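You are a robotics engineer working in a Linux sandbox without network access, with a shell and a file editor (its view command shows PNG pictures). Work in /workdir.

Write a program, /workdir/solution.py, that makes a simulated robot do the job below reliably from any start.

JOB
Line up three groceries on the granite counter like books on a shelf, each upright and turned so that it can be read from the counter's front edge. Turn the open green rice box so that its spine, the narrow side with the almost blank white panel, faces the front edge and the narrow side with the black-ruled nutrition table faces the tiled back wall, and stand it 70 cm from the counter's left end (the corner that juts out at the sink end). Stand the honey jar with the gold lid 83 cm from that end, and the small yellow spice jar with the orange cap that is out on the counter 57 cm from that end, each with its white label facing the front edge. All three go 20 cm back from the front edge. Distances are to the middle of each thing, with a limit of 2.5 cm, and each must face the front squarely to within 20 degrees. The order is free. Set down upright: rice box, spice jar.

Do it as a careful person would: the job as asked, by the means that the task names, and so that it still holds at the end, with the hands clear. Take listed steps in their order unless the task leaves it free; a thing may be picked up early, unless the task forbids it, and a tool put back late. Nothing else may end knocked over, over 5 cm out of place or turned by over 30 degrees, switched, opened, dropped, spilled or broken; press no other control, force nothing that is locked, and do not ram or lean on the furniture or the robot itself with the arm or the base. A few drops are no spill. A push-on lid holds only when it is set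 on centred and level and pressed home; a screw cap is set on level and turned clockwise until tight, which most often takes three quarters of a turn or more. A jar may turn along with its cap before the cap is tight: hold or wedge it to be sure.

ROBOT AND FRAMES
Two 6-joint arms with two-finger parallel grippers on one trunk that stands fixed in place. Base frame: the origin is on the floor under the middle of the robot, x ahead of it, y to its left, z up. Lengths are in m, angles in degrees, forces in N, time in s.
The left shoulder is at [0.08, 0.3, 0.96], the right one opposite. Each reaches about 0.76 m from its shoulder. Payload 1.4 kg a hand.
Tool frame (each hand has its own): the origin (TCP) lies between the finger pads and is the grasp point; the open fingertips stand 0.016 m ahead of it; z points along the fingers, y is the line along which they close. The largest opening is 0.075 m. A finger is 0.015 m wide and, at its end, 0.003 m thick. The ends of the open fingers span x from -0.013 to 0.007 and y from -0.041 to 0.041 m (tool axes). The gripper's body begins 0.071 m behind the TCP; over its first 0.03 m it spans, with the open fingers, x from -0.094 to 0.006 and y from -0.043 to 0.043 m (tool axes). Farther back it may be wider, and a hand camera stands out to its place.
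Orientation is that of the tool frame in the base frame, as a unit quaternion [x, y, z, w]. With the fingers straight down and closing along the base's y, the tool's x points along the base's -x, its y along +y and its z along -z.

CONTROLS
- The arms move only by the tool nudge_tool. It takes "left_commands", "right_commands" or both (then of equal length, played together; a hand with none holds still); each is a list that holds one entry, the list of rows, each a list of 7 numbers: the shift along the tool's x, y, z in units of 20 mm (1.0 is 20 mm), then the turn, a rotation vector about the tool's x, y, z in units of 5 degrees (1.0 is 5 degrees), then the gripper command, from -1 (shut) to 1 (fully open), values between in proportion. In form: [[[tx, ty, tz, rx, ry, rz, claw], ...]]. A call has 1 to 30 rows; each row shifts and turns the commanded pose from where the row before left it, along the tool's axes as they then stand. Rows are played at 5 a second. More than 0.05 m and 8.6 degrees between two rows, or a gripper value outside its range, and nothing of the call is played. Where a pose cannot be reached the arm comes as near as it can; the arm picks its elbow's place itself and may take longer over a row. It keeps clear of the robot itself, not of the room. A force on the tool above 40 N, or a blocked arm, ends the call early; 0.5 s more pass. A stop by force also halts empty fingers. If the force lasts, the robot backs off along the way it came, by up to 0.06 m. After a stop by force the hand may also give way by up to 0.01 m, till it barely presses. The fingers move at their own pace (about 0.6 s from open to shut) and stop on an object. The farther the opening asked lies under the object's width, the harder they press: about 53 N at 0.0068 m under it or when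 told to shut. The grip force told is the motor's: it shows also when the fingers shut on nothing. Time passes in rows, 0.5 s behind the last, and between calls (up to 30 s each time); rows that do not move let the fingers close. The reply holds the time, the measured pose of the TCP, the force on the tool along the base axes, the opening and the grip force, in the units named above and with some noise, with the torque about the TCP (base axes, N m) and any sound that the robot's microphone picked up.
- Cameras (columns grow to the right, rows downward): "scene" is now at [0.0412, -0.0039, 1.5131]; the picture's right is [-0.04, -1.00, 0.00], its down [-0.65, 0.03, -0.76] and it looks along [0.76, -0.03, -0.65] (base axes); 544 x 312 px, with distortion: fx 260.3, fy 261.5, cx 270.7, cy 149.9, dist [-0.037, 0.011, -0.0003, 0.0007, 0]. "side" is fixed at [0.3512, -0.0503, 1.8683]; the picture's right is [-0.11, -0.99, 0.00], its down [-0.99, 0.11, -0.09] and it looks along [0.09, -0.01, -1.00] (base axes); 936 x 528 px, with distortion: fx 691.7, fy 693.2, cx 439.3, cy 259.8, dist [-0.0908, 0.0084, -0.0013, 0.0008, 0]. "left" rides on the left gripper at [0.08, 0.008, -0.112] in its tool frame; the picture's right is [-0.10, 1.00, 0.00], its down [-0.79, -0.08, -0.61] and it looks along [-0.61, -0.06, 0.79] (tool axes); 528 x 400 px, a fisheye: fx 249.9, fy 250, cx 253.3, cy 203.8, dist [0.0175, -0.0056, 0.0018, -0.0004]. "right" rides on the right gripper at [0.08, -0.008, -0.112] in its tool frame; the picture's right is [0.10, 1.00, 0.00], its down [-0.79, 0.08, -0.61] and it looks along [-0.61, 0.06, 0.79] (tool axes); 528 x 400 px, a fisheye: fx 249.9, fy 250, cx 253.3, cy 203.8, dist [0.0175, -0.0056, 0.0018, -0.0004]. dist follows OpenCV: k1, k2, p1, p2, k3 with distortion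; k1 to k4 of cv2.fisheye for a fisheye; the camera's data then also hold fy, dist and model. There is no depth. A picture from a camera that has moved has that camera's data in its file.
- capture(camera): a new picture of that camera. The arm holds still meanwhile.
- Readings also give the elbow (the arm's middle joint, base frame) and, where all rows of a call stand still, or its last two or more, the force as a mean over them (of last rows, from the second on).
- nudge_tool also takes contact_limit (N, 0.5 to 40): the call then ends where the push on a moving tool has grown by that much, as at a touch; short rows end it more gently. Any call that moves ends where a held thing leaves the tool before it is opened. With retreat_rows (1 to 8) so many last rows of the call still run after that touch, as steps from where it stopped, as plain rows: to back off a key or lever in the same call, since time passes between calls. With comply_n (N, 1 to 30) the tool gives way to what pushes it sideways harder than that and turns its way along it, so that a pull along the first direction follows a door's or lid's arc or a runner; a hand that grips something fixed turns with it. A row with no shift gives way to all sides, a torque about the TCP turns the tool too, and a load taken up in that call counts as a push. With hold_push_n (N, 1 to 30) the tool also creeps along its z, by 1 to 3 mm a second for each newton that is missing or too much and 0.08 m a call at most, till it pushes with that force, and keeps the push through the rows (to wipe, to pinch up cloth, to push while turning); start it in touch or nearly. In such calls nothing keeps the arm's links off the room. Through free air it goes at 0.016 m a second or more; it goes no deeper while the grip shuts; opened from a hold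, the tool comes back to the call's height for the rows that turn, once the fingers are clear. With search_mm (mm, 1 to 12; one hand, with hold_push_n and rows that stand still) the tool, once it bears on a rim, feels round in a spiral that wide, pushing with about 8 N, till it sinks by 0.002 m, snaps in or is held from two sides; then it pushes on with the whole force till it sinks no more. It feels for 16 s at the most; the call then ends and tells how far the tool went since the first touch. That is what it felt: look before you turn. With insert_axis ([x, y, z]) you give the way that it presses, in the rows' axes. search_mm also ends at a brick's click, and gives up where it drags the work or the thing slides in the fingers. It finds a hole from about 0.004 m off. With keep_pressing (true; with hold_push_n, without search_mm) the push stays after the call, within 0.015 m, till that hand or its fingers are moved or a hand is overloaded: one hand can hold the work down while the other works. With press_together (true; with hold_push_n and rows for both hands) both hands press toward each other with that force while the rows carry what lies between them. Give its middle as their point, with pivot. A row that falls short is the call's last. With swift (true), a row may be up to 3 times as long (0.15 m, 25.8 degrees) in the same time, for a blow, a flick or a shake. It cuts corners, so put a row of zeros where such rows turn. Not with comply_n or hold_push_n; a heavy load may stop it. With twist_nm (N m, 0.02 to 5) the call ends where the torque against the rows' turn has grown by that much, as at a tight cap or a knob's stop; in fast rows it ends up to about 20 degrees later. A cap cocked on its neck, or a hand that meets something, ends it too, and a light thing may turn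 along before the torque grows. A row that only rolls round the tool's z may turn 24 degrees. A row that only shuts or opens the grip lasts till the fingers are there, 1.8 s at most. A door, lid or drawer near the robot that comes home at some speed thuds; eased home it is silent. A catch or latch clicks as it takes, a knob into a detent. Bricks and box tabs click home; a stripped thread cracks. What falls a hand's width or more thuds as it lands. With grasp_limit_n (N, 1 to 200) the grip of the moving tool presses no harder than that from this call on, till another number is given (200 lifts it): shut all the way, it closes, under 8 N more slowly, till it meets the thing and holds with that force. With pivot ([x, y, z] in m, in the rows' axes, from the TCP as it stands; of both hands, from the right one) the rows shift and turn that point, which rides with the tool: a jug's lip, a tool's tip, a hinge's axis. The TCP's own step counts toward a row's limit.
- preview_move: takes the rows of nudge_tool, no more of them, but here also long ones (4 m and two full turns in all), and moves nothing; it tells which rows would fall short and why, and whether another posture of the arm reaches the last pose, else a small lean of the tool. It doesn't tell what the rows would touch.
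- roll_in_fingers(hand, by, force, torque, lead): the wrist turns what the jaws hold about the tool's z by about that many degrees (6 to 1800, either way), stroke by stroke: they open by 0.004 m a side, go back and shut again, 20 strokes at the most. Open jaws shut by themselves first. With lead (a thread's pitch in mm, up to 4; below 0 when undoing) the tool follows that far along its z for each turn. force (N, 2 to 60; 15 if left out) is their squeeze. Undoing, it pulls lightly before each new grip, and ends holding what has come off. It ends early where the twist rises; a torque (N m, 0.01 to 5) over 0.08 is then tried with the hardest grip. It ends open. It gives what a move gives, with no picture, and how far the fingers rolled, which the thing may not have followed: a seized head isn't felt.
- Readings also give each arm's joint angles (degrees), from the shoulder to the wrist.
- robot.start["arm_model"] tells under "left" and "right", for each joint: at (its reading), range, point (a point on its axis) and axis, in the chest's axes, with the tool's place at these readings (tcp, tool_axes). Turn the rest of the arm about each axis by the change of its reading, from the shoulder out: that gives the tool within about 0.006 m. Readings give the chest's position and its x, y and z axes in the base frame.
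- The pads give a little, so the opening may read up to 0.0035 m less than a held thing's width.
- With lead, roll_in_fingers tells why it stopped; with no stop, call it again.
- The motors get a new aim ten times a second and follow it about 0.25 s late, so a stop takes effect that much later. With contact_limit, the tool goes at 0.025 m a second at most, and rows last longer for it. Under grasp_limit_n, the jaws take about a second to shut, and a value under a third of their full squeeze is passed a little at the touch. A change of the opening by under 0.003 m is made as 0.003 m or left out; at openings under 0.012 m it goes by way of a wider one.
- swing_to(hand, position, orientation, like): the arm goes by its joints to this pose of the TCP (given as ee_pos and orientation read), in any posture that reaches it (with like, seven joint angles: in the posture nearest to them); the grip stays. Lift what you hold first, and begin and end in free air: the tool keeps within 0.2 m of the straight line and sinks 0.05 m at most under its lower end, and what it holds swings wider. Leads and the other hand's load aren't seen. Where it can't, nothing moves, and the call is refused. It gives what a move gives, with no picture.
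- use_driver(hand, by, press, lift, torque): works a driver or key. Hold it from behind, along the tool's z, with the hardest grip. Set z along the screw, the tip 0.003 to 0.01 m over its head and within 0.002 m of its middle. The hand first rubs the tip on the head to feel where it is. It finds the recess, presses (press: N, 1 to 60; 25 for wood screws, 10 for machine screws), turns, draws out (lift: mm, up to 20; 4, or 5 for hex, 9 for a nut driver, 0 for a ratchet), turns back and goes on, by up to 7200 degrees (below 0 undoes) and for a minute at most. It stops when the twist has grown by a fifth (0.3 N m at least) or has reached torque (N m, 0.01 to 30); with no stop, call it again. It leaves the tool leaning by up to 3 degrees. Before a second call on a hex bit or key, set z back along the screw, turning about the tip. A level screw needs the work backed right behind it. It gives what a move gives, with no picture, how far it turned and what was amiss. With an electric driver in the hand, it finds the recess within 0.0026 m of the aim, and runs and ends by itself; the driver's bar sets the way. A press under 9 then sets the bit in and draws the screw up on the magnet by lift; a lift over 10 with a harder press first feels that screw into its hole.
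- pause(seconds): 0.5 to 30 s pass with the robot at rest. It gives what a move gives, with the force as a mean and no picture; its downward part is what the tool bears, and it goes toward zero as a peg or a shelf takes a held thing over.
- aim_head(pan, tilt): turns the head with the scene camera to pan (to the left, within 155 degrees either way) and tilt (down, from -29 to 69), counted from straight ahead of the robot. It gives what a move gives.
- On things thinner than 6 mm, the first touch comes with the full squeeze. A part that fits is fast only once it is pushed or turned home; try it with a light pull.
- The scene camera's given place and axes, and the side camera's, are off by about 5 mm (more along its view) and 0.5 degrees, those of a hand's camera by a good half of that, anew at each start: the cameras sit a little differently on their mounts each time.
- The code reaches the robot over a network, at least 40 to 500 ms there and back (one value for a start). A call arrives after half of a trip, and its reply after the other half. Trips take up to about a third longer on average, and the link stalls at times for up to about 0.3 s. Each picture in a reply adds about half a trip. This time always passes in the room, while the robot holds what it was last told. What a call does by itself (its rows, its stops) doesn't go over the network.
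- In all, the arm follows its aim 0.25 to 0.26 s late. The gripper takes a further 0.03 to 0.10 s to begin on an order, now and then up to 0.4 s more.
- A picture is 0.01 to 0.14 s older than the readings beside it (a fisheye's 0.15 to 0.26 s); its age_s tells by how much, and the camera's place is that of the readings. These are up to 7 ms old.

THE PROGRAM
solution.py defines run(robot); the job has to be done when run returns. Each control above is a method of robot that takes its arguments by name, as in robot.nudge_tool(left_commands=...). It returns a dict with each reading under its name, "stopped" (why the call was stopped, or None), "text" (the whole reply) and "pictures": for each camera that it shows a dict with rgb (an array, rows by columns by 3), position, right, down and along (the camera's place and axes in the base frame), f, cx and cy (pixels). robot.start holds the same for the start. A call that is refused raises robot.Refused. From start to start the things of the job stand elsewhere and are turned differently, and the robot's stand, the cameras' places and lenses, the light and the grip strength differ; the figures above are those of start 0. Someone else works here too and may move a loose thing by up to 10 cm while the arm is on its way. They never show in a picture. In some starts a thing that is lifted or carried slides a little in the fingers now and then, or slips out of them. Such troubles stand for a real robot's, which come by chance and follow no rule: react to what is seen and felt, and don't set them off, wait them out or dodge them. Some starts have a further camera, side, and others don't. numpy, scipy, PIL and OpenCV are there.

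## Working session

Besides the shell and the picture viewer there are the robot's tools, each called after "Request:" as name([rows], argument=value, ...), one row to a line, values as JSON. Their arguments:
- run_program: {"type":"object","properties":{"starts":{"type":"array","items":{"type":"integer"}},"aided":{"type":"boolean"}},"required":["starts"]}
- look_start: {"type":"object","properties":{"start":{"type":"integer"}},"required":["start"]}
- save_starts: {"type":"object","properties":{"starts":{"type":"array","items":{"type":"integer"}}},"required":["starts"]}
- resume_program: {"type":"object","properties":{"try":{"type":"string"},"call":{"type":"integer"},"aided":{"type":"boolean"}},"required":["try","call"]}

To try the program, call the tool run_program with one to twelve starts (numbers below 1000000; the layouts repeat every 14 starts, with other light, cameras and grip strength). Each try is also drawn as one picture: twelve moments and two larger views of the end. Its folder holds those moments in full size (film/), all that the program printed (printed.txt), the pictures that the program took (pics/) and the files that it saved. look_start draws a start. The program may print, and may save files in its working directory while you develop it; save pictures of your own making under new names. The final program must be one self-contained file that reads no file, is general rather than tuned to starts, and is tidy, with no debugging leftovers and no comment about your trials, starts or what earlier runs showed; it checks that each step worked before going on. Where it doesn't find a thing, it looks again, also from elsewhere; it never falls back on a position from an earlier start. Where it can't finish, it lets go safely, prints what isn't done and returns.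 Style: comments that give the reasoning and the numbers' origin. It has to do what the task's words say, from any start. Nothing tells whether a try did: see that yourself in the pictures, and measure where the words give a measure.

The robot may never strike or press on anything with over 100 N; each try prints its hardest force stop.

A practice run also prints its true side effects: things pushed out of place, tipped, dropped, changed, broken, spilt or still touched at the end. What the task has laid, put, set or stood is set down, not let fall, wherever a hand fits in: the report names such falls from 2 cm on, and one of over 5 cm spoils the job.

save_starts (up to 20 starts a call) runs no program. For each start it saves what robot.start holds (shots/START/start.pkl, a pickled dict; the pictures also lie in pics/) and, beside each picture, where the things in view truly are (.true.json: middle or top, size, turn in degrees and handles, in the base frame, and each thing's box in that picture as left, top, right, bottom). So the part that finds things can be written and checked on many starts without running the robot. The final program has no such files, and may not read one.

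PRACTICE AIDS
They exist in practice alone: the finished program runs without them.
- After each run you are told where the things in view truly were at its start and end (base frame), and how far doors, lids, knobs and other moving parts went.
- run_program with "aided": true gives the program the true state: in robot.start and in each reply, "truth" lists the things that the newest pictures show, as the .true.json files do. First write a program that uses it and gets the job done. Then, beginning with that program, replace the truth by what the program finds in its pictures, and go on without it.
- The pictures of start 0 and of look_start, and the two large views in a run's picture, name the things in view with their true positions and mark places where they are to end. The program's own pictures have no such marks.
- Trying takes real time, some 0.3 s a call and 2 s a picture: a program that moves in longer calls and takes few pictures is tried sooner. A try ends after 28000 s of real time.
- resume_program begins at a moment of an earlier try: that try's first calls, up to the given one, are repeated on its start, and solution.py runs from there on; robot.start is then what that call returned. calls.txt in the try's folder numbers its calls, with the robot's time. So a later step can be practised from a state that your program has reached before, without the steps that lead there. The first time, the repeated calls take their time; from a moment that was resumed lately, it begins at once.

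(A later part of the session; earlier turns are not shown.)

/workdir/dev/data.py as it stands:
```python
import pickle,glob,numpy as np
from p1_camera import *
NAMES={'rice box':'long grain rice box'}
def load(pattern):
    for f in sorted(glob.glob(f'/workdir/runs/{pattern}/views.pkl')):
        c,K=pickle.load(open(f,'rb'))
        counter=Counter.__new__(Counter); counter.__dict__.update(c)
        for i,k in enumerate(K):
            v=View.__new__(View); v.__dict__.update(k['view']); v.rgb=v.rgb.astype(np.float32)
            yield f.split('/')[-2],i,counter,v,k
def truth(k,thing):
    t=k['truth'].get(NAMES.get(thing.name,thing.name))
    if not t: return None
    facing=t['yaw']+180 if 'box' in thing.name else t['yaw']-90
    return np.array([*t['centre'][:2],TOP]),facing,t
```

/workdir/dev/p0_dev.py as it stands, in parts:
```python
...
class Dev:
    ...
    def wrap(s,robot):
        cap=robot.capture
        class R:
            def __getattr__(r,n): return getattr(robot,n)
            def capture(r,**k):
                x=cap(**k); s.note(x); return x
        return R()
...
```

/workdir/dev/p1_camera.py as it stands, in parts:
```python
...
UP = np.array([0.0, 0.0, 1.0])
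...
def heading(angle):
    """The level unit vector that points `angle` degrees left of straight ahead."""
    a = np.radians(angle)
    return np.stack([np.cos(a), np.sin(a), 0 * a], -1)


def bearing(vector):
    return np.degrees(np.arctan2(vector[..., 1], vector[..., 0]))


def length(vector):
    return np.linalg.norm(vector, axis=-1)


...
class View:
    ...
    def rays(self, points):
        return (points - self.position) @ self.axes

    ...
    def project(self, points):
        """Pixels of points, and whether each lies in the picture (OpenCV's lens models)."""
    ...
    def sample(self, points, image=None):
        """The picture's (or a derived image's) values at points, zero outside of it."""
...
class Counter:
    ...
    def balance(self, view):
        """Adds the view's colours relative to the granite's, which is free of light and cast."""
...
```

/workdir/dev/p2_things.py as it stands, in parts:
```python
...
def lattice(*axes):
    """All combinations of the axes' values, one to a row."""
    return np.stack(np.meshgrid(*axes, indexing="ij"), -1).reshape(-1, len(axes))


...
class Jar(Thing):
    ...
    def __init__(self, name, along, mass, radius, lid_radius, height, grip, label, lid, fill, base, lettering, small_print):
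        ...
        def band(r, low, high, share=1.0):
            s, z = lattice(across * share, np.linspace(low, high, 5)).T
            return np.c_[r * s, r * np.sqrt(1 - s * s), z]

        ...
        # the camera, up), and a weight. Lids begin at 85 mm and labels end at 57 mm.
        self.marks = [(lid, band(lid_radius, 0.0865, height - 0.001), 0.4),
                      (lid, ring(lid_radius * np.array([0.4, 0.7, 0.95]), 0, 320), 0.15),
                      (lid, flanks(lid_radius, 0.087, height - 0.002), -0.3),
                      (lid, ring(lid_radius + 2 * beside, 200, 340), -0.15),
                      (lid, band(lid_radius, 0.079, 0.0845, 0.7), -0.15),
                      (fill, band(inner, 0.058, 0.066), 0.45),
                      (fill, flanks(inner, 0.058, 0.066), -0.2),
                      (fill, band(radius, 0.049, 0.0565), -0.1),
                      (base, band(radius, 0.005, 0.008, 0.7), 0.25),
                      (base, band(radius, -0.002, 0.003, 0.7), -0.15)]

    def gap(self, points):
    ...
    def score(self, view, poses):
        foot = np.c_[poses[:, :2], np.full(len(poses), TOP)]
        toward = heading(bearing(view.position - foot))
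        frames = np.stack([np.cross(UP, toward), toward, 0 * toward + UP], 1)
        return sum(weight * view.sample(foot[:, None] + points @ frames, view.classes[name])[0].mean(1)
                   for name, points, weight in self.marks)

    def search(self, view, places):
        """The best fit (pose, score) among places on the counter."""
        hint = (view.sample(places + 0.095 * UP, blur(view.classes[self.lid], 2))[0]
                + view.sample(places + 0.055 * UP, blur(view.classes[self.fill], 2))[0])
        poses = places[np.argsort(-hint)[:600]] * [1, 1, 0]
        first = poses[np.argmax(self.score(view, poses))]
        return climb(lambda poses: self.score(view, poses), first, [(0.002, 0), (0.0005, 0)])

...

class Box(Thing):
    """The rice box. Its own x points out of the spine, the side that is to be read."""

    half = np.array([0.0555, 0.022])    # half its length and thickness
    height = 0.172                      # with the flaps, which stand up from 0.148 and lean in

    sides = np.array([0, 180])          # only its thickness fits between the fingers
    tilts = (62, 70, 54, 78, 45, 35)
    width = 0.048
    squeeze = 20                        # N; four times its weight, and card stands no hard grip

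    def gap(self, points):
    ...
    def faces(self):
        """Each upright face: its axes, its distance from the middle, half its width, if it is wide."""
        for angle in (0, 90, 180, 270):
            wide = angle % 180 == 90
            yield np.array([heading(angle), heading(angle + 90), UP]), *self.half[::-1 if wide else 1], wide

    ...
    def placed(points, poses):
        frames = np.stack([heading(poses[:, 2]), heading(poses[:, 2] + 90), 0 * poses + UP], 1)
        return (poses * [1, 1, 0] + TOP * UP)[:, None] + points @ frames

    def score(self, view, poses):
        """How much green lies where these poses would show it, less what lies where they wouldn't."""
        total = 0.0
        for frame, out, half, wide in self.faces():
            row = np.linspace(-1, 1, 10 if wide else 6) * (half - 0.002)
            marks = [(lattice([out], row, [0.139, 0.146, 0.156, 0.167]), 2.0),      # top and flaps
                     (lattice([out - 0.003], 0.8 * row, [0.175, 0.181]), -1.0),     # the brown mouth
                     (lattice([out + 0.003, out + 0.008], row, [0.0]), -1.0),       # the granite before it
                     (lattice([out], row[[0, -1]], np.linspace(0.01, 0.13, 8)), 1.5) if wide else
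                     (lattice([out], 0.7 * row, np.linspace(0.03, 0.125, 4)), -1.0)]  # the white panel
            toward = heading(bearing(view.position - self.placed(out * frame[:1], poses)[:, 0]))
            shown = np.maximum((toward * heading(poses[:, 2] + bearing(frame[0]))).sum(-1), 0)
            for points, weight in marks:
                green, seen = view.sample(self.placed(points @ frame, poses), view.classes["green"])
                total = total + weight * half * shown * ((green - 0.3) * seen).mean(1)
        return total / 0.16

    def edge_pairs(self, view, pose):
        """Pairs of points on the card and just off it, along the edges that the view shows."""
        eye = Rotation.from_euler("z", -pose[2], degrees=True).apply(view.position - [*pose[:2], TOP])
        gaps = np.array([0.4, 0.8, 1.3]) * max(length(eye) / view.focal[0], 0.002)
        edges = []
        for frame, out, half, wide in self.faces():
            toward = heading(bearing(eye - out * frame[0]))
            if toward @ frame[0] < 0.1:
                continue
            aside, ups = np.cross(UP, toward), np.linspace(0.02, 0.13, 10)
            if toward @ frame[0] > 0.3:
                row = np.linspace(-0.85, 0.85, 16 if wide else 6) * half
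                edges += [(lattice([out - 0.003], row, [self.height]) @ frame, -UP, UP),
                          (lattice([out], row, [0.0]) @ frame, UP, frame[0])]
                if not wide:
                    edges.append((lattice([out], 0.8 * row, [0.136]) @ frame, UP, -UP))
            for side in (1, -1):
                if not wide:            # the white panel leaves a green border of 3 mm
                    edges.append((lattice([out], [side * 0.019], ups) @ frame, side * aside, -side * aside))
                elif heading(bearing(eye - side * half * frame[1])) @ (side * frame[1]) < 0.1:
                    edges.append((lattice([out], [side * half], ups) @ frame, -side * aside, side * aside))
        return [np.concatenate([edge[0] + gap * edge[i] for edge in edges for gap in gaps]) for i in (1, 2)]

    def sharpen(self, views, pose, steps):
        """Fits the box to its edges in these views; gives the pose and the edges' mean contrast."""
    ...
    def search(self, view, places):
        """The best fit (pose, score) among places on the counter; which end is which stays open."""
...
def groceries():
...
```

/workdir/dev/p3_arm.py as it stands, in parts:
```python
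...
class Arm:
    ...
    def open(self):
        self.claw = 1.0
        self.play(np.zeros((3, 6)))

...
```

View /tmp/m.png

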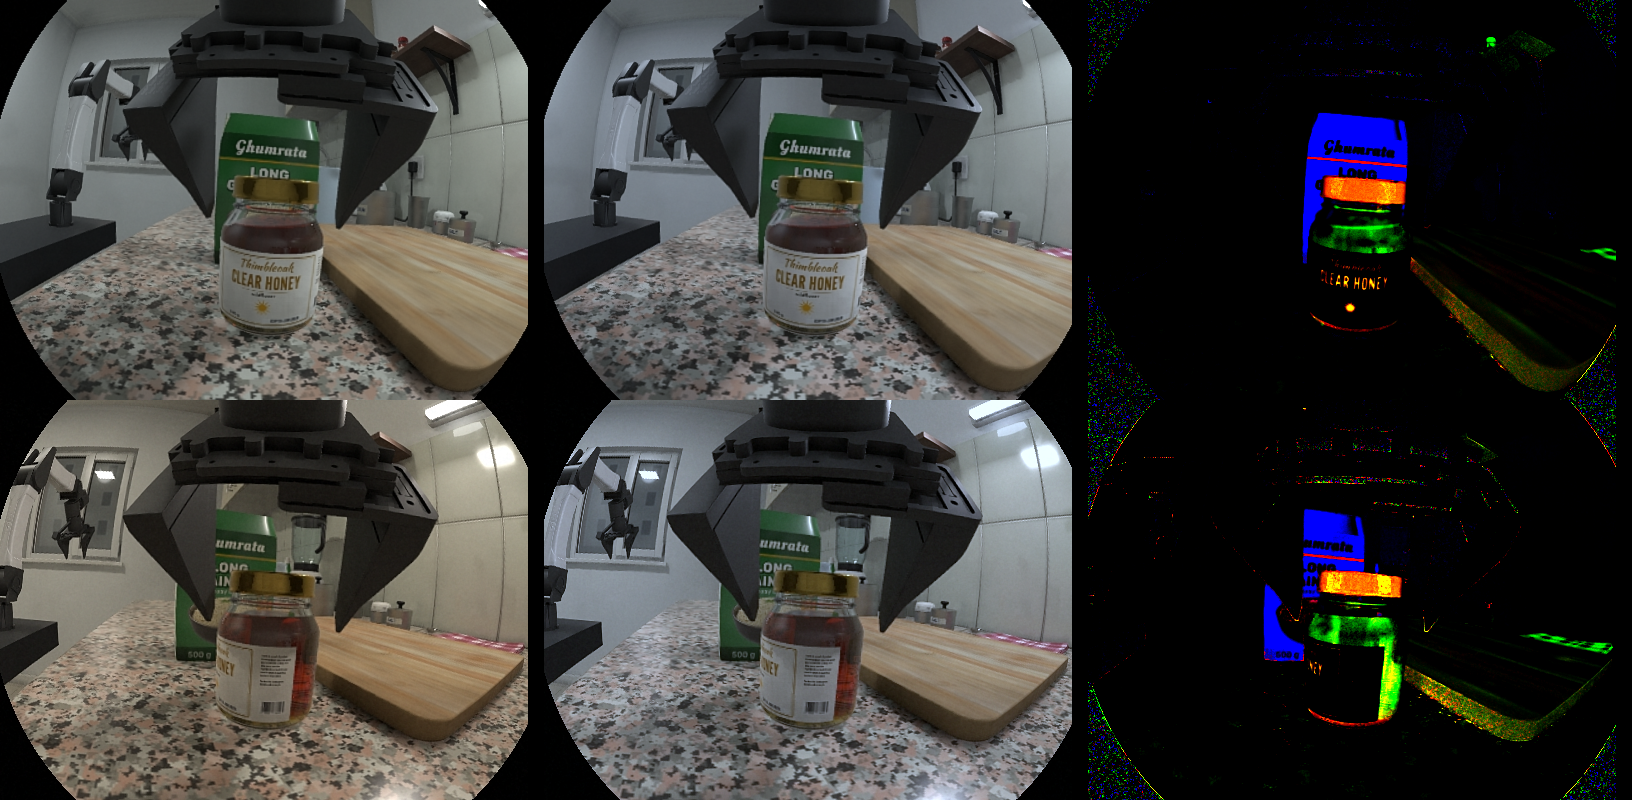

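```bash
cd /workdir/dev && cat > v6.py <<'E'
import sys
from data import *
from p2_things import *
ims=[];th=groceries()[0]
for a in sys.argv[1:]:
    run,n=a.split(':')
    for run,i,c,v,k in load(run):
        if i!=int(n): continue
        c.balance(v); C=v.classes
        foot,facing,t=truth(k,th)
        sc=k['cam']=='scene'; S=5 if sc else 1.7
        im=cv2.resize(v.rgb.astype(np.uint8),None,fx=S,fy=S,interpolation=cv2.INTER_CUBIC)
        cl=cv2.resize((np.stack([C['card'],C['green'],0*C['green']],-1)*255).astype(np.uint8),None,fx=S,fy=S,interpolation=cv2.INTER_CUBIC)
        for z,ins in((0,0),(.148,0),(.172,.003)):
            L,W=th.half-ins
            pts=np.concatenate([lattice(np.linspace(-L,L,8),[-W,W],[z]),lattice([-L,L],np.linspace(-W,W,4),[z])])
            p,_=v.project(th.placed(pts,np.array([[*foot[:2],facing]]))[0])
            for q in (p+.5)*S: cv2.circle(im,tuple(q.astype(int)),1,(255,0,255),-1); cv2.circle(cl,tuple(q.astype(int)),1,(0,255,255),-1)
        p,_=v.project(foot+.09*UP); x,y=(p*S).astype(int)
        f=(lambda a:a) if sc else (lambda a:a[::-1,::-1])
        crop=lambda a:f(np.pad(a,((400,400),(400,400),(0,0)))[y+400-270:y+400+270,x+400-135:x+400+135])
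        ims.append(np.hstack([crop(im),crop(cl)]))
while len(ims)%3: ims.append(0*ims[0])
cv2.imwrite('/tmp/m.png',np.vstack([np.hstack(ims[i:i+3]) for i in range(0,len(ims),3)])[...,::-1])
E
python3 - <<'E'
import sys; sys.path.insert(0,'/workdir/dev')
from data import *
for r in ('009_start3','009_start25','009_start5'):
    print(r,[(i,k['cam'][0],round(k['time'])) for _,i,c,v,k in load(r)][:22])
E
python3 v6.py 009_start3:0 009_start3:14 009_start25:22 009_start3:6 009_start3:8 009_start3:11
```

```text
009_start3 [(0, 's', 13), (1, 's', 37), (2, 'l', 39), (3, 'l', 45), (4, 's', 45), (5, 'l', 64), (6, 'l', 79), (7, 's', 79), (8, 'l', 83), (9, 's', 83), (10, 'l', 97), (11, 'l', 114), (12, 's', 114), (13, 's', 131), (14, 'r', 133), (15, 'r', 137), (16, 'r', 153), (17, 'r', 170), (18, 's', 176), (19, 'r', 178), (20, 'r', 182), (21, 'r', 197)]
009_start25 [(0, 's', 12), (1, 's', 38), (2, 'l', 40), (3, 'l', 44), (4, 's', 44), (5, 'l', 64), (6, 'l', 83), (7, 's', 83), (8, 'l', 87), (9, 's', 87), (10, 'l', 105), (11, 'l', 131), (12, 's', 131), (13, 'l', 135), (14, 's', 135), (15, 'l', 155), (16, 'l', 173), (17, 's', 173), (18, 's', 190), (19, 'r', 192), (20, 'r', 195), (21, 'r', 210)]
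009_start5 [(0, 's', 12), (1, 's', 34), (2, 'l', 36), (3, 'l', 40), (4, 's', 40), (5, 'l', 56), (6, 'l', 74), (7, 's', 74), (8, 'l', 79), (9, 's', 79), (10, 's', 108), (11, 'l', 110), (12, 's', 129), (13, 'r', 130), (14, 'r', 135), (15, 'r', 152), (16, 'r', 167), (17, 'r', 171), (18, 's', 177), (19, 'r', 178), (20, 'r', 182), (21, 'r', 193)]
```

View /tmp/m.png

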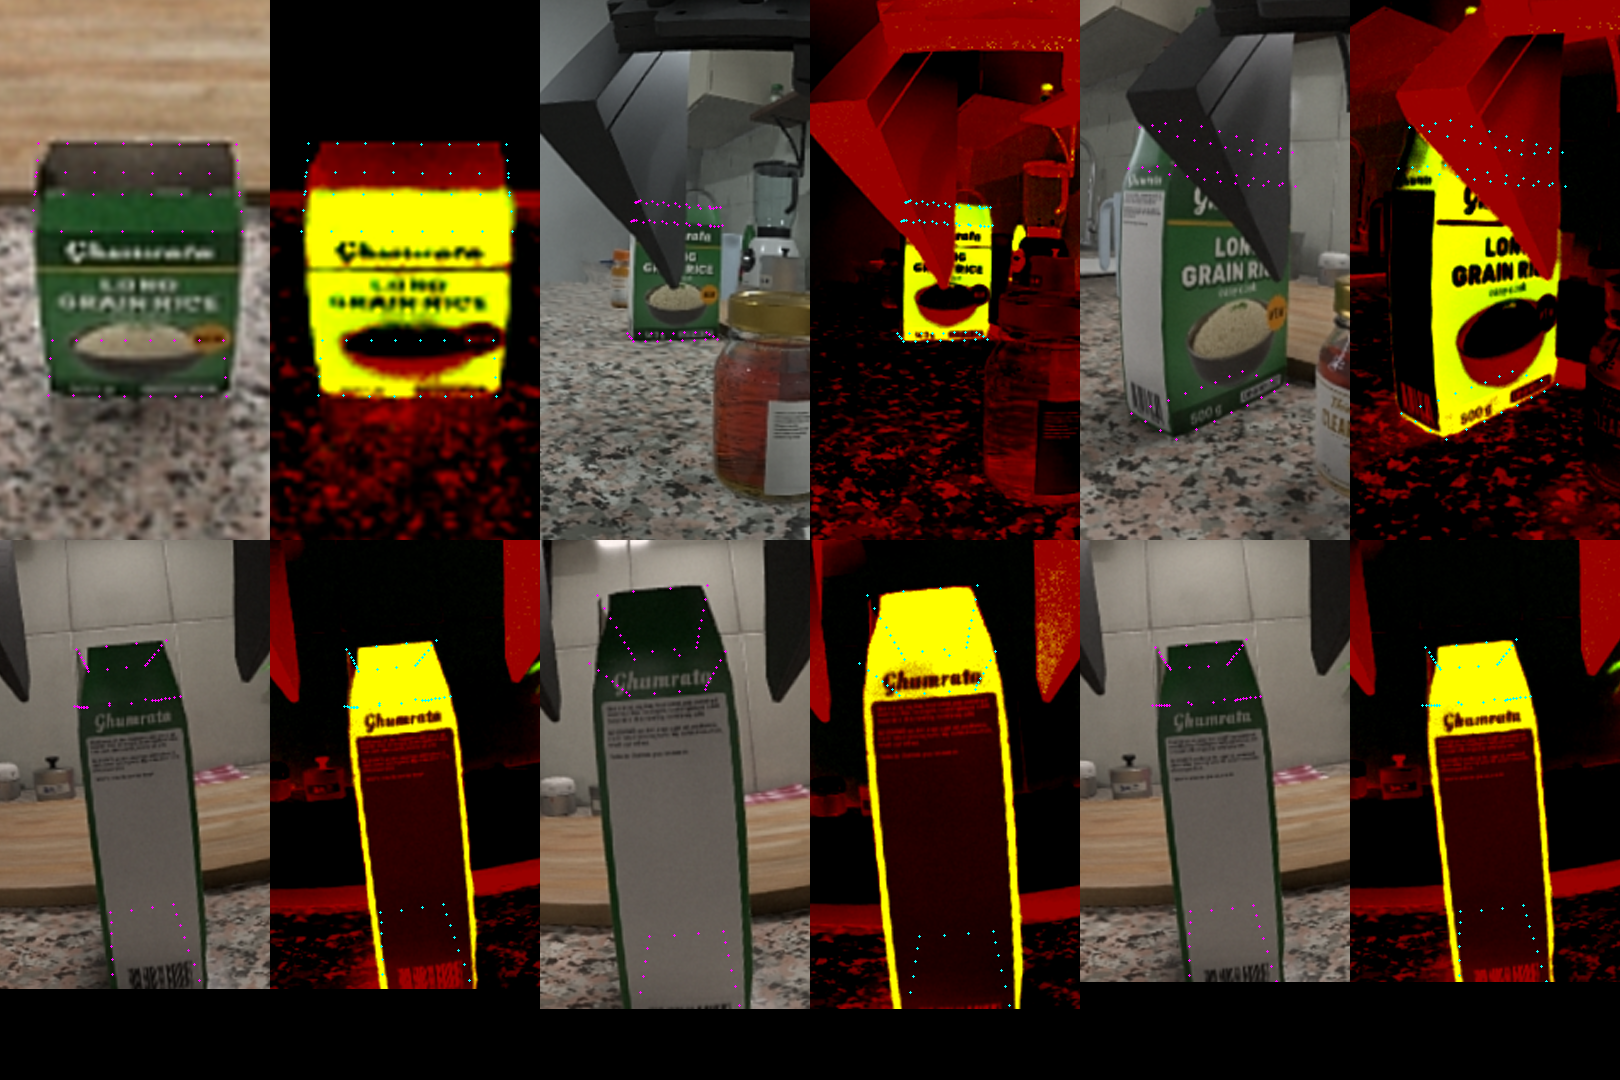

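```bash
cd /workdir/dev && python3 v6.py 009_start3:13 009_start25:18 009_start5:12 009_start3:7 009_start22:18 009_start25:1
```

```text
(no output)
```

View /tmp/m.png

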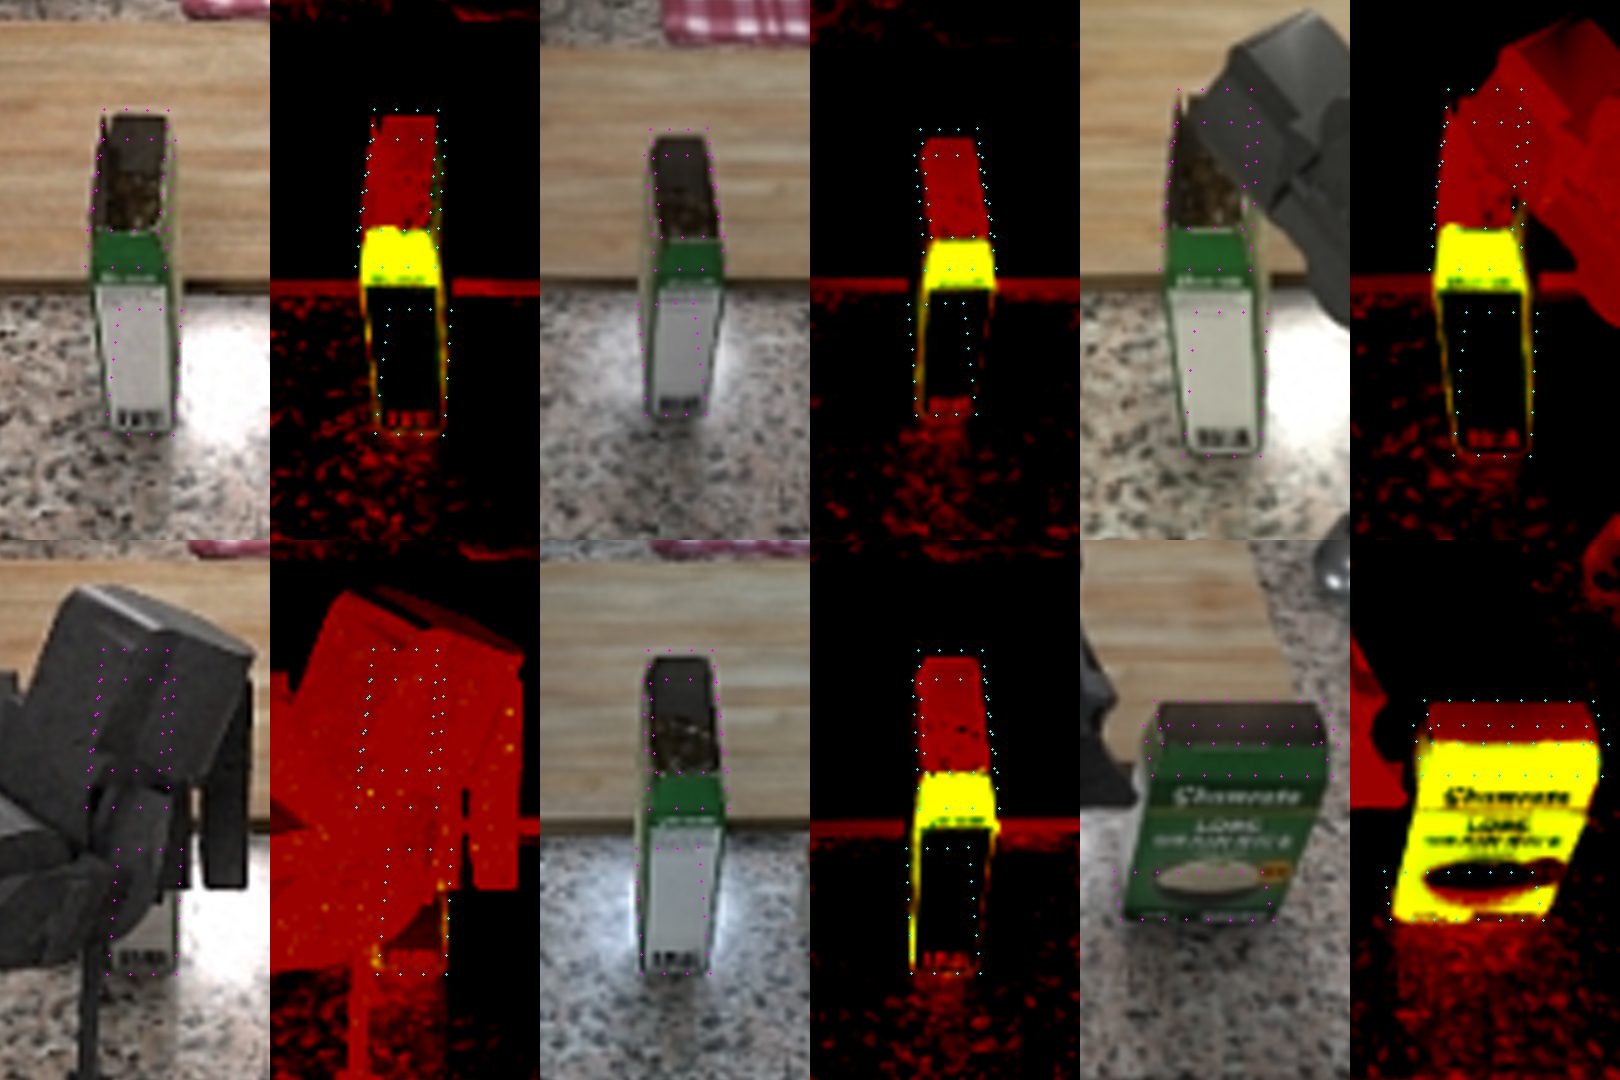

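```bash
cd /workdir/dev && cat > v7.py <<'E'
from data import *
from p2_things import *
P=collections.defaultdict(list); th=groceries()[0]
for run,i,c,v,k in load('00[89]*'):
    foot,facing,t=truth(k,th)
    if t['foot_top_z'][0]>.902 or t['tilt']>2: continue
    c.balance(v); pose=np.array([[*foot[:2],facing]])
    eye=Rotation.from_euler('z',-facing,degrees=True).apply(v.position-foot)
    S=lambda p,cl='card':v.sample(th.placed(p.reshape(-1,3),pose)[0],v.classes[cl])[0].reshape(p.shape[:-1])
    if k['cam']=='scene':
        if th.score(v,pose)[0]<.1: continue
        for frame,out,half,wide in th.faces():
            tw=heading(bearing(eye-out*frame[0]))@frame[0]
            kind=('wide' if wide else 'narrow','front' if tw>.3 else 'back' if tw<-.3 else 'graze+' if tw>0 else 'graze-')
            p=lattice(out+np.arange(-14,7)*1e-3,np.linspace(-.6,.6,7)*half,[.17])@frame
            P[kind+('rim out -14..6',)].append(S(p).reshape(21,7).mean(1))
            if tw>.3:
                P[kind+('rim green',)].append(S(p,'green').reshape(21,7).mean(1))
                p=lattice(out+np.arange(-14,7)*1e-3,np.linspace(-.6,.6,7)*half,[0])@frame
                P[kind+('foot',)].append(S(p).reshape(21,7).mean(1))
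    else:
        r=v.rays(foot+.1*UP)
        if not(length(eye[:2])<.26 and abs(r[0]/r[2])<.3 and r[2]>0 and length(eye[:2])>.17): continue
        s=np.sign(eye[0]); fr=np.diag([s,s,1])
        p=lattice([.0555-.003],np.linspace(-.008,.008,5),np.arange(160,181)*1e-3)@fr
        P['hand','top 160..180'].append(S(p,'green').reshape(5,21).mean(0))
        p=lattice([.0555],np.linspace(-.012,.012,5),np.arange(126,147)*1e-3)@fr
        P['hand','panel top 126..146'].append(S(p,'green').reshape(5,21).mean(0))
        p=lattice([.0555],np.arange(-30,31,1)*1e-3,np.linspace(.06,.12,5))@fr
        q=S(p,'green').reshape(61,5).mean(1); P['hand','lat 10..30'].append((q[40:]+q[20::-1])/2)
for k in sorted(P): print(k,len(P[k]),'\n   ',' '.join('%2d'%min(99,round(x*100)) for x in np.mean(P[k],0)))
E
python3 v7.py
```

```text
('hand', 'lat 10..30') 32 
     1  1  1  1  1  1  1  2  6 23 43 51 49 34 13  3  1  1  1  1  1
('hand', 'panel top 126..146') 32 
     0  0  0  0  0  0  0  0  2 27 76 88 71 34 18 21 44 71 86 92 95
('hand', 'top 160..180') 32 
    97 97 97 97 97 97 97 97 97 96 96 92 54 22  5  1  0  0  0  0  0
('narrow', 'back', 'rim out -14..6') 27 
    51 51 51 50 48 45 36 26 16  9  4  3  2  1  1  1  1  1  1  1  1
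('narrow', 'front', 'foot') 21 
    41 42 43 44 44 43 42 40 37 34 31 33 38 42 45 45 44 43 42 41 38
('narrow', 'front', 'rim green') 21 
     0  0  0  0  3  7 10 17 27 38 52 65 76 85 91 95 98 99 99 99 99
('narrow', 'front', 'rim out -14..6') 21 
    55 55 54 54 55 56 56 57 59 60 63 69 76 83 89 94 98 99 99 99 99
('narrow', 'graze+', 'rim out -14..6') 9 
    49 49 49 50 50 50 50 51 51 49 46 40 35 32 30 27 26 25 23 21 20
('narrow', 'graze-', 'rim out -14..6') 25 
    50 51 52 52 52 50 47 42 37 29 22 15 11  9 10 10 10 11 11 11 11
('wide', 'back', 'rim out -14..6') 20 
    37 36 36 35 35 34 34 33 33 32 31 28 25 21 15  9  4  1  0  0  0
('wide', 'front', 'foot') 20 
    84 87 89 91 92 91 85 79 72 68 66 66 65 65 62 60 57 54 51 48 45
('wide', 'front', 'rim green') 20 
     0  1  3  8 19 32 46 59 71 83 90 94 97 98 99 99 99 99 99 99 99
('wide', 'front', 'rim out -14..6') 20 
    47 48 50 53 58 63 68 73 78 83 87 90 94 97 99 99 99 99 99 99 99
('wide', 'graze+', 'rim out -14..6') 21 
    55 55 55 55 55 55 55 55 55 54 50 44 37 29 22 15 11  8  6  4  3
('wide', 'graze-', 'rim out -14..6') 21 
    55 55 55 56 57 58 56 50 41 30 21 13  6  2  1  0  0  0  0  0  0
```

```bash
cd /workdir/dev && python3 - <<'E'
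s=open('p2_things.py').read()
s=s.replace('''            if toward @ frame[0] < 0.1:
                continue
            aside, ups = np.cross(UP, toward), np.linspace(0.02, 0.13, 10)
            if toward @ frame[0] > 0.3:
                row = np.linspace(-0.85, 0.85, 16 if wide else 6) * half
                edges += [(lattice([out - 0.003], row, [self.height]) @ frame, -UP, UP),
                          (lattice([out], row, [0.0]) @ frame, UP, frame[0])]
                if not wide:
                    edges.append((lattice([out], 0.8 * row, [0.136]) @ frame, UP, -UP))
            for side in (1, -1):
''','''            aside, ups = np.cross(UP, toward), np.linspace(0.02, 0.13, 10)
            row = np.linspace(-0.8, 0.8, 16 if wide else 6) * half
            rim = lattice([out - 0.0045], row, [self.height]) @ frame
            if toward @ frame[0] > 0.3:
                edges += [(rim, -UP, UP), (lattice([out], row, [0.0]) @ frame, UP, frame[0])]
                if not wide:
                    edges.append((lattice([out], 0.8 * row, [0.136]) @ frame, UP, -UP))
            elif eye[2] > 2 * self.height:      # from above, the dark mouth shows the other rims
                edges.append((rim, -frame[0], frame[0]))
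            if toward @ frame[0] < 0.1:
                continue
            for side in (1, -1):
''')
s=s.replace("[side * 0.019], ups)","[side * 0.0195], ups)")
s=s.replace('''        total = 0.0
        for frame, out, half, wide in self.faces():
            row = np.linspace(-1, 1, 10 if wide else 6) * (half - 0.002)''','''        total, breadth = 0.0, 0.0
        for frame, out, half, wide in self.faces():
            row = np.linspace(-1, 1, 10 if wide else 6) * (half - 0.002)''')
s=s.replace('''                total = total + weight * half * shown * ((green - 0.3) * seen).mean(1)
        return total / 0.16
''','''                total = total + weight * half * shown * ((green - 0.3) * seen).mean(1)
            breadth = breadth + half * shown
        return total / (3 * np.sqrt(breadth * self.half[0]))
''')
s=s.replace('''                      (fill, band(radius, 0.049, 0.0565), -0.1),
                      (base, band(radius, 0.005, 0.008, 0.7), 0.25),
                      (base, band(radius, -0.002, 0.003, 0.7), -0.15)]
''','''                      (fill, band(radius, 0.049, 0.0565), -0.1)]
        # Only a hand's camera makes out the coloured arc under the label, which tells the distance.
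        self.close_marks = [(base, band(radius, 0.005, 0.008, 0.7), 0.25), (base, band(radius, -0.002, 0.003, 0.7), -0.15)]
''')
s=s.replace("for name, points, weight in self.marks)","for name, points, weight in self.marks + (self.close_marks if view.fisheye else []))")
s=s.replace("np.argsort(-hint)[:600]","np.argsort(-hint)[:1500]")
open('p2_things.py','w').write(s)
E
cat > t_box.py <<'E'
import sys
from data import *
from p2_things import *
from multiprocessing import Pool
def one(run):
    out=[];th=groceries()[0]
    for run,i,c,v,k in load(run):
        foot,facing,t=truth(k,th)
        if t['foot_top_z'][0]>.902 or t['tilt']>2 or k['cam']!='scene': continue
        c.balance(v)
        o=np.arange(-.13,.13,.003)
        pose,sc=th.search(v,foot+[.011,-.017,0]+lattice(o,o,[0]))
        e=(pose[:2]-foot[:2])*1e3
        out.append(('end' if abs(wrap(2*facing))<60 else 'wide',run,i,sc,th.score(v,pose[None])[0],*e,wrap(2*(pose[2]-facing))/2))
    return out
runs=[r.split('/')[-2] for p in sys.argv[1].split(',') for r in sorted(glob.glob(f'/workdir/runs/{p}/views.pkl'))]
R=sum(Pool(2).map(one,runs),[])
np.set_printoptions(precision=2,suppress=True,linewidth=200)
for key in ('wide','end'):
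    A=np.array([r[3:] for r in R if r[0]==key]); ok=np.hypot(A[:,2],A[:,3])<12
    print(key,len(A),ok.sum(),'mean',A[ok].mean(0),'std',A[ok].std(0),'min',A[ok].min(0),'max',A[ok].max(0),'bad',A[~ok,:2].max(0) if (~ok).any() else '')
for r in R:
    if np.hypot(r[5],r[6])<12 and (np.hypot(r[5],r[6])>5 or abs(r[7])>4 or r[3]<.5): print(r[:3],np.array(r[3:]))
E
export OMP_NUM_THREADS=1; time python3 t_box.py '00[89]*';  python3 t_jar.py '00[89]*'
```

```text
wide 20 20 mean [ 0.67  0.71 -0.05  1.13  0.89] std [0.06 0.07 2.13 1.09 2.63] min [ 0.53  0.57 -4.   -1.   -4.5 ] max [0.77 0.8  3.5  3.   7.5 ] bad 
end 37 19 mean [ 0.47  0.33 -4.5   1.45  1.15] std [0.03 0.01 1.25 0.92 0.77] min [ 0.41  0.31 -6.5   0.    0.3 ] max [ 0.51  0.35 -3.    2.5   2.8 ] bad [0.3  0.24]
('end', '008_start0', 15) [ 0.5   0.32 -5.5   2.5   0.3 ]
('end', '008_start0', 20) [ 0.49  0.31 -5.5   2.5   0.3 ]
('end', '008_start0', 24) [ 0.5   0.32 -5.5   2.5   0.3 ]
('end', '008_start0', 26) [ 0.5   0.32 -5.5   2.5   0.3 ]
('end', '008_start0', 31) [ 0.51  0.33 -5.5   2.5   0.3 ]
('wide', '009_start22', 0) [ 0.67  0.68 -1.    0.5  -4.5 ]
('end', '009_start22', 20) [ 0.5   0.34 -3.5   2.    0.7 ]
('end', '009_start22', 25) [ 0.5   0.33 -4.    2.    0.5 ]
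('end', '009_start25', 18) [ 0.43  0.31 -6.5   1.5   1.  ]
('end', '009_start25', 32) [ 0.43  0.31 -6.5   1.5   1.  ]
('end', '009_start25', 43) [ 0.43  0.31 -6.5   1.5   1.  ]
('end', '009_start3', 13) [ 0.48  0.34 -3.    0.    2.  ]
('end', '009_start3', 18) [ 0.49  0.34 -3.    0.    2.  ]
('end', '009_start3', 26) [ 0.49  0.34 -3.    0.    2.  ]
('wide', '009_start5', 0) [0.7  0.78 2.   1.   7.5 ]
('wide', '009_start5', 1) [0.7  0.78 2.   1.   7.5 ]
('end', '009_start5', 12) [ 0.41  0.33 -3.5   1.    2.8 ]
('end', '009_start5', 18) [ 0.45  0.33 -3.5   0.5   1.8 ]
('end', '009_start5', 26) [ 0.45  0.32 -4.    0.5   2.  ]
('end', '009_start5', 34) [ 0.45  0.33 -4.    0.5   2.  ]
('honey jar', 'far') 19 ok 19 score ok min/p10/med 0.73 0.74 0.81 bad max 0.00 depth -0.5+-1.5 lat 0.2+-1.2 (max 2.5) label 0.3+-0.8 (max 2)
('honey jar', 'near') 13 ok 13 score ok min/p10/med 0.49 0.62 0.77 bad max 0.00 depth -0.4+-1.4 lat -0.1+-1.1 (max 1.9) label -0.3+-0.7 (max 1)
('honey jar', 'scene') 68 ok 64 score ok min/p10/med 0.21 0.63 0.67 bad max 0.09 depth 0.5+-1.0 lat 0.3+-1.0 (max 3.6) label 1.0+-17.0 (max 111)
('spice jar', 'far') 20 ok 20 score ok min/p10/med 0.90 0.93 0.99 bad max 0.00 depth 0.2+-1.3 lat 0.1+-1.0 (max 2.0) label -4.5+-2.5 (max 11)
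('spice jar', 'near') 13 ok 13 score ok min/p10/med 0.85 0.92 0.97 bad max 0.00 depth 0.8+-1.4 lat 0.1+-0.8 (max 1.6) label -3.8+-2.4 (max 8)
('spice jar', 'scene') 68 ok 56 score ok min/p10/med 0.26 0.58 0.65 bad max 0.36 depth 3.1+-4.1 lat 0.5+-1.2 (max 3.0) label 24.2+-68.0 (max 177)
real	0m19.695s
user	0m31.564s
sys	0m4.022s
```

```bash
cd /workdir/dev && cat > v8.py <<'E'
import sys
from data import *
from p2_things import *
ims=[];th=groceries()[0]
for a in sys.argv[1:]:
    run,n=a.split(':')
    for run,i,c,v,k in load(run):
        if i!=int(n): continue
        c.balance(v); C=v.classes
        foot,facing,t=truth(k,th)
        S=8
        o=np.arange(-.13,.13,.003)
        pose,sc=th.search(v,foot+[.011,-.017,0]+lattice(o,o,[0]))
        tp=np.array([*foot[:2],facing])
        print(pose,tp,th.sharpen([v],pose,[(.0001,0)])[1],th.sharpen([v],tp,[(.001,0)]),th.sharpen([v],tp,[(.001,1.5),(.0005,.7)]))
        cl=cv2.resize((np.stack([C['card'],C['green'],0*C['green']],-1)*255).astype(np.uint8),None,fx=S,fy=S,interpolation=cv2.INTER_CUBIC)
        im=cv2.resize(v.rgb.astype(np.uint8),None,fx=S,fy=S,interpolation=cv2.INTER_CUBIC)
        for img,ps in((im,tp),(cl,pose)):
            for pts,col in zip(th.edge_pairs(v,ps),((0,0,255),(255,255,255))):
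                p,_=v.project(th.placed(pts,ps[None])[0])
                for q in (p+.5)*S: cv2.circle(img,tuple(q.astype(int)),1,col,-1)
        p,_=v.project(foot+.09*UP); x,y=(p*S).astype(int)
        crop=lambda a:np.pad(a,((400,400),(400,400),(0,0)))[y+400-270:y+400+270,x+400-250:x+400+250]
        ims.append(np.hstack([crop(im),crop(cl)]))
cv2.imwrite('/tmp/m.png',np.vstack(ims)[...,::-1])
E
python3 v8.py 009_start5:0 009_start22:0
```

```text
[4.71e-01 2.40e-02 9.75e+01] [4.69e-01 2.30e-02 9.00e+01] 0.3113114 (array([4.72e-01, 2.20e-02, 9.00e+01]), np.float32(0.302638)) (array([4.725e-01, 2.250e-02, 9.060e+01]), np.float32(0.3059817))
[ 0.5    -0.1045 85.5   ] [ 0.501 -0.105 90.   ] 0.3285736 (array([ 0.498, -0.103, 90.   ]), np.float32(0.2640667)) (array([ 0.504, -0.103, 92.2  ]), np.float32(0.2683839))
```

View /tmp/m.png

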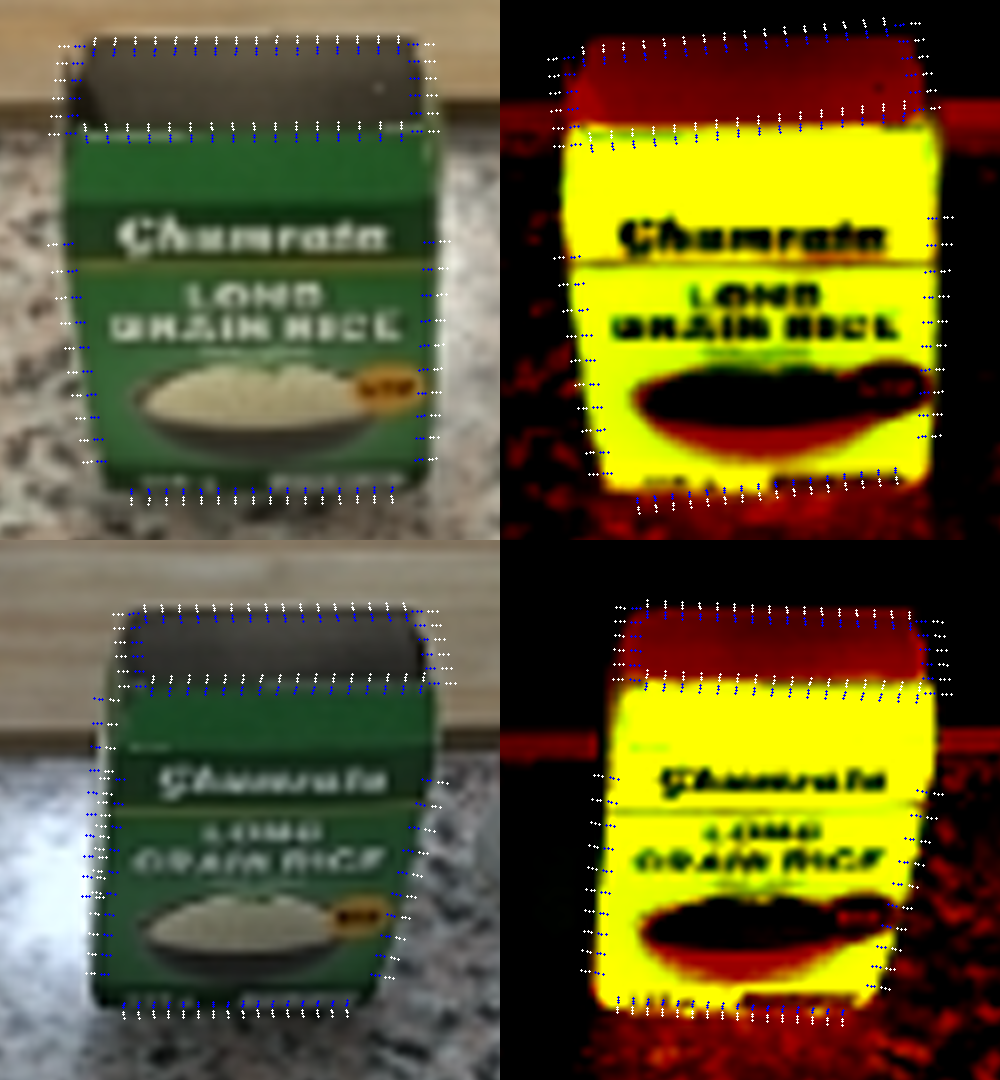

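```bash
cd /workdir/dev && python3 - <<'E'
s=open('p2_things.py').read()
s=s.replace("gaps = np.array([0.4, 0.8, 1.3]) * max(length(eye) / view.focal[0], 0.002)","gaps = np.array(GAPS) * max(length(eye) / view.focal[0], 0.002)")
s=s.replace("rim = lattice([out - 0.0045], row, [self.height]) @ frame","rim = lattice([out - (0.0045 if wide or toward @ frame[0] > 0.3 else 0.008)], row, [self.height]) @ frame")
s=s.replace("ups) @ frame, side * aside, -side * aside))","ups) @ frame, THIN * side * aside, -THIN * side * aside))")
s=s.replace("(lattice([out], row, [0.0]) @ frame, UP, frame[0])]","(lattice([out], row, [0.0]) @ frame, FOOT * UP, FOOT * frame[0])]")
s=s.replace("class Box(Thing):","import os\nGAPS, THIN, FOOT, HL = eval(os.environ.get('P', '[.5,1.1,1.8,2.5],.5,1,.0555'))\nclass Box(Thing):")
s=s.replace("half = np.array([0.0555, 0.022])","half = np.array([HL, 0.022])")
open('p2_things.py','w').write(s)
E
export OMP_NUM_THREADS=1; for P in '[.5,1.1,1.8,2.5],.5,1,.0555' '[.5,1.1,1.8,2.5],.5,1,.0545' '[.5,1.3,2.2,3.2],.4,1,.0545' '[.5,1.1,1.8,2.5],.5,.5,.0545'; do echo $P; P=$P python3 t_box.py '00[89]*' | head -2; done
```

```text
[.5,1.1,1.8,2.5],.5,1,.0555
wide 20 20 mean [0.75 0.73 0.98 0.8  0.99] std [0.05 0.06 2.22 1.07 2.23] min [ 0.65  0.59 -3.   -1.   -4.5 ] max [0.83 0.84 4.   2.5  4.4 ] bad 
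end 37 19 mean [ 0.53  0.34 -3.5   1.39  1.23] std [0.04 0.01 1.25 1.13 0.74] min [ 0.42  0.32 -5.    0.    0.2 ] max [ 0.57  0.37 -2.    2.5   2.7 ] bad [0.32 0.25]
[.5,1.1,1.8,2.5],.5,1,.0545
wide 20 20 mean [ 0.75  0.76  0.43  0.58 -0.25] std [0.05 0.07 2.25 0.98 2.96] min [ 0.64  0.61 -3.5  -1.   -6.3 ] max [0.84 0.88 4.   2.5  5.2 ] bad 
end 37 20 mean [ 0.52  0.34 -4.07  1.43  1.2 ] std [0.05 0.04 1.59 1.11 0.73] min [ 0.34  0.17 -6.    0.    0.3 ] max [ 0.57  0.38 -1.    2.5   2.5 ] bad [0.32 0.25]
[.5,1.3,2.2,3.2],.4,1,.0545
wide 20 20 mean [0.77 0.77 0.55 0.73 0.2 ] std [0.06 0.07 2.2  1.02 3.15] min [ 0.65  0.61 -3.5  -1.   -6.6 ] max [0.86 0.88 3.5  2.5  4.4 ] bad 
end 37 21 mean [ 0.52  0.34 -3.86  1.14  0.85] std [0.07 0.06 1.71 1.25 0.92] min [ 0.34  0.15 -6.5  -0.5  -0.7 ] max [ 0.57  0.38 -1.    2.5   2.5 ] bad [0.27 0.15]
[.5,1.1,1.8,2.5],.5,.5,.0545
wide 20 20 mean [ 0.73  0.75 -0.52  0.23 -1.26] std [0.05 0.07 1.68 0.99 2.07] min [ 0.62  0.61 -3.5  -1.5  -5.6 ] max [0.82 0.87 2.5  2.   1.7 ] bad 
end 37 20 mean [ 0.52  0.35 -3.95  1.38  1.18] std [0.05 0.04 1.67 1.13 0.76] min [ 0.34  0.17 -6.    0.    0.3 ] max [ 0.57  0.38 -1.    2.5   2.5 ] bad [0.32 0.25]
```

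```bash
cd /workdir/dev && cat > v9.py <<'E'
import sys
from data import *
from p2_things import *
np.set_printoptions(precision=2,suppress=True,linewidth=200)
th=groceries()[0]
for run,i,c,v,k in load('00[89]*'):
    if i: continue
    c.balance(v); foot,facing,t=truth(k,th); pose=np.array([[*foot[:2],facing]])
    S=lambda p,cl='card':v.sample(th.placed(p.reshape(-1,3),pose)[0],v.classes[cl])[0].reshape(p.shape[:-1])
    print(run,foot)
    for name,y,z in(('front rim',.0175,.172),('foot',.022,0),('back rim',-.0175,.172)):
        for x in(-.03,.03):
            q=S(lattice(x+np.linspace(-.012,.012,9),y+np.arange(-12,13,1.5)*1e-3,[z])).reshape(9,-1).mean(0)
            print('  %10s'%name,' '.join('%2d'%min(99,round(a*100)) for a in q))
    if run.endswith('25'): break
E
python3 v9.py
```

```text
008_start0 [ 0.5  -0.08  0.9 ]
   front rim 50 52 52 53 53 54 59 68 74 77 80 89 98 99 99 99 99
   front rim 45 44 44 44 46 48 51 54 57 58 59 77 95 99 99 99 99
        foot 99 99 99 91 71 51 53 55 59 65 67 61 56 55 54 53 54
        foot 99 99 99 97 89 82 81 80 77 72 67 61 55 52 49 48 49
    back rim  0  0  0  0  0  0  4  8 16 26 37 36 36 36 36 37 39
    back rim  0  0  0  0  0  0  4 10 18 27 36 37 36 36 37 38 38
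009_start22 [ 0.5 -0.1  0.9]
   front rim 50 51 52 53 57 61 63 64 64 75 86 94 97 99 99 99 99
   front rim 46 47 47 49 51 53 66 80 89 93 97 98 99 99 99 99 99
        foot 94 98 90 71 52 46 43 43 53 63 64 59 55 52 50 48 48
        foot 97 99 96 91 87 81 74 72 72 72 60 48 42 41 41 42 43
    back rim  0  0  0  0  0  0 10 23 36 34 33 33 34 35 35 36 37
    back rim  0  0  0  0  0  4 17 30 36 37 37 37 38 38 38 38 39
009_start25 [ 0.49 -0.17  0.9 ]
   front rim 49 50 51 53 56 61 66 74 85 95 97 98 98 99 99 99 99
   front rim 46 47 48 48 50 53 56 61 67 74 80 84 88 92 96 99 99
        foot 91 94 92 77 62 51 48 45 44 49 54 55 52 48 45 43 42
        foot 99 99 99 96 92 89 87 86 83 75 68 61 57 53 50 49 48
    back rim  0  0  0  0  0  0  0 11 22 33 36 38 40 40 40 41 42
    back rim  0  0  0  0  0  0  0  6 17 29 35 37 39 40 41 41 42
```

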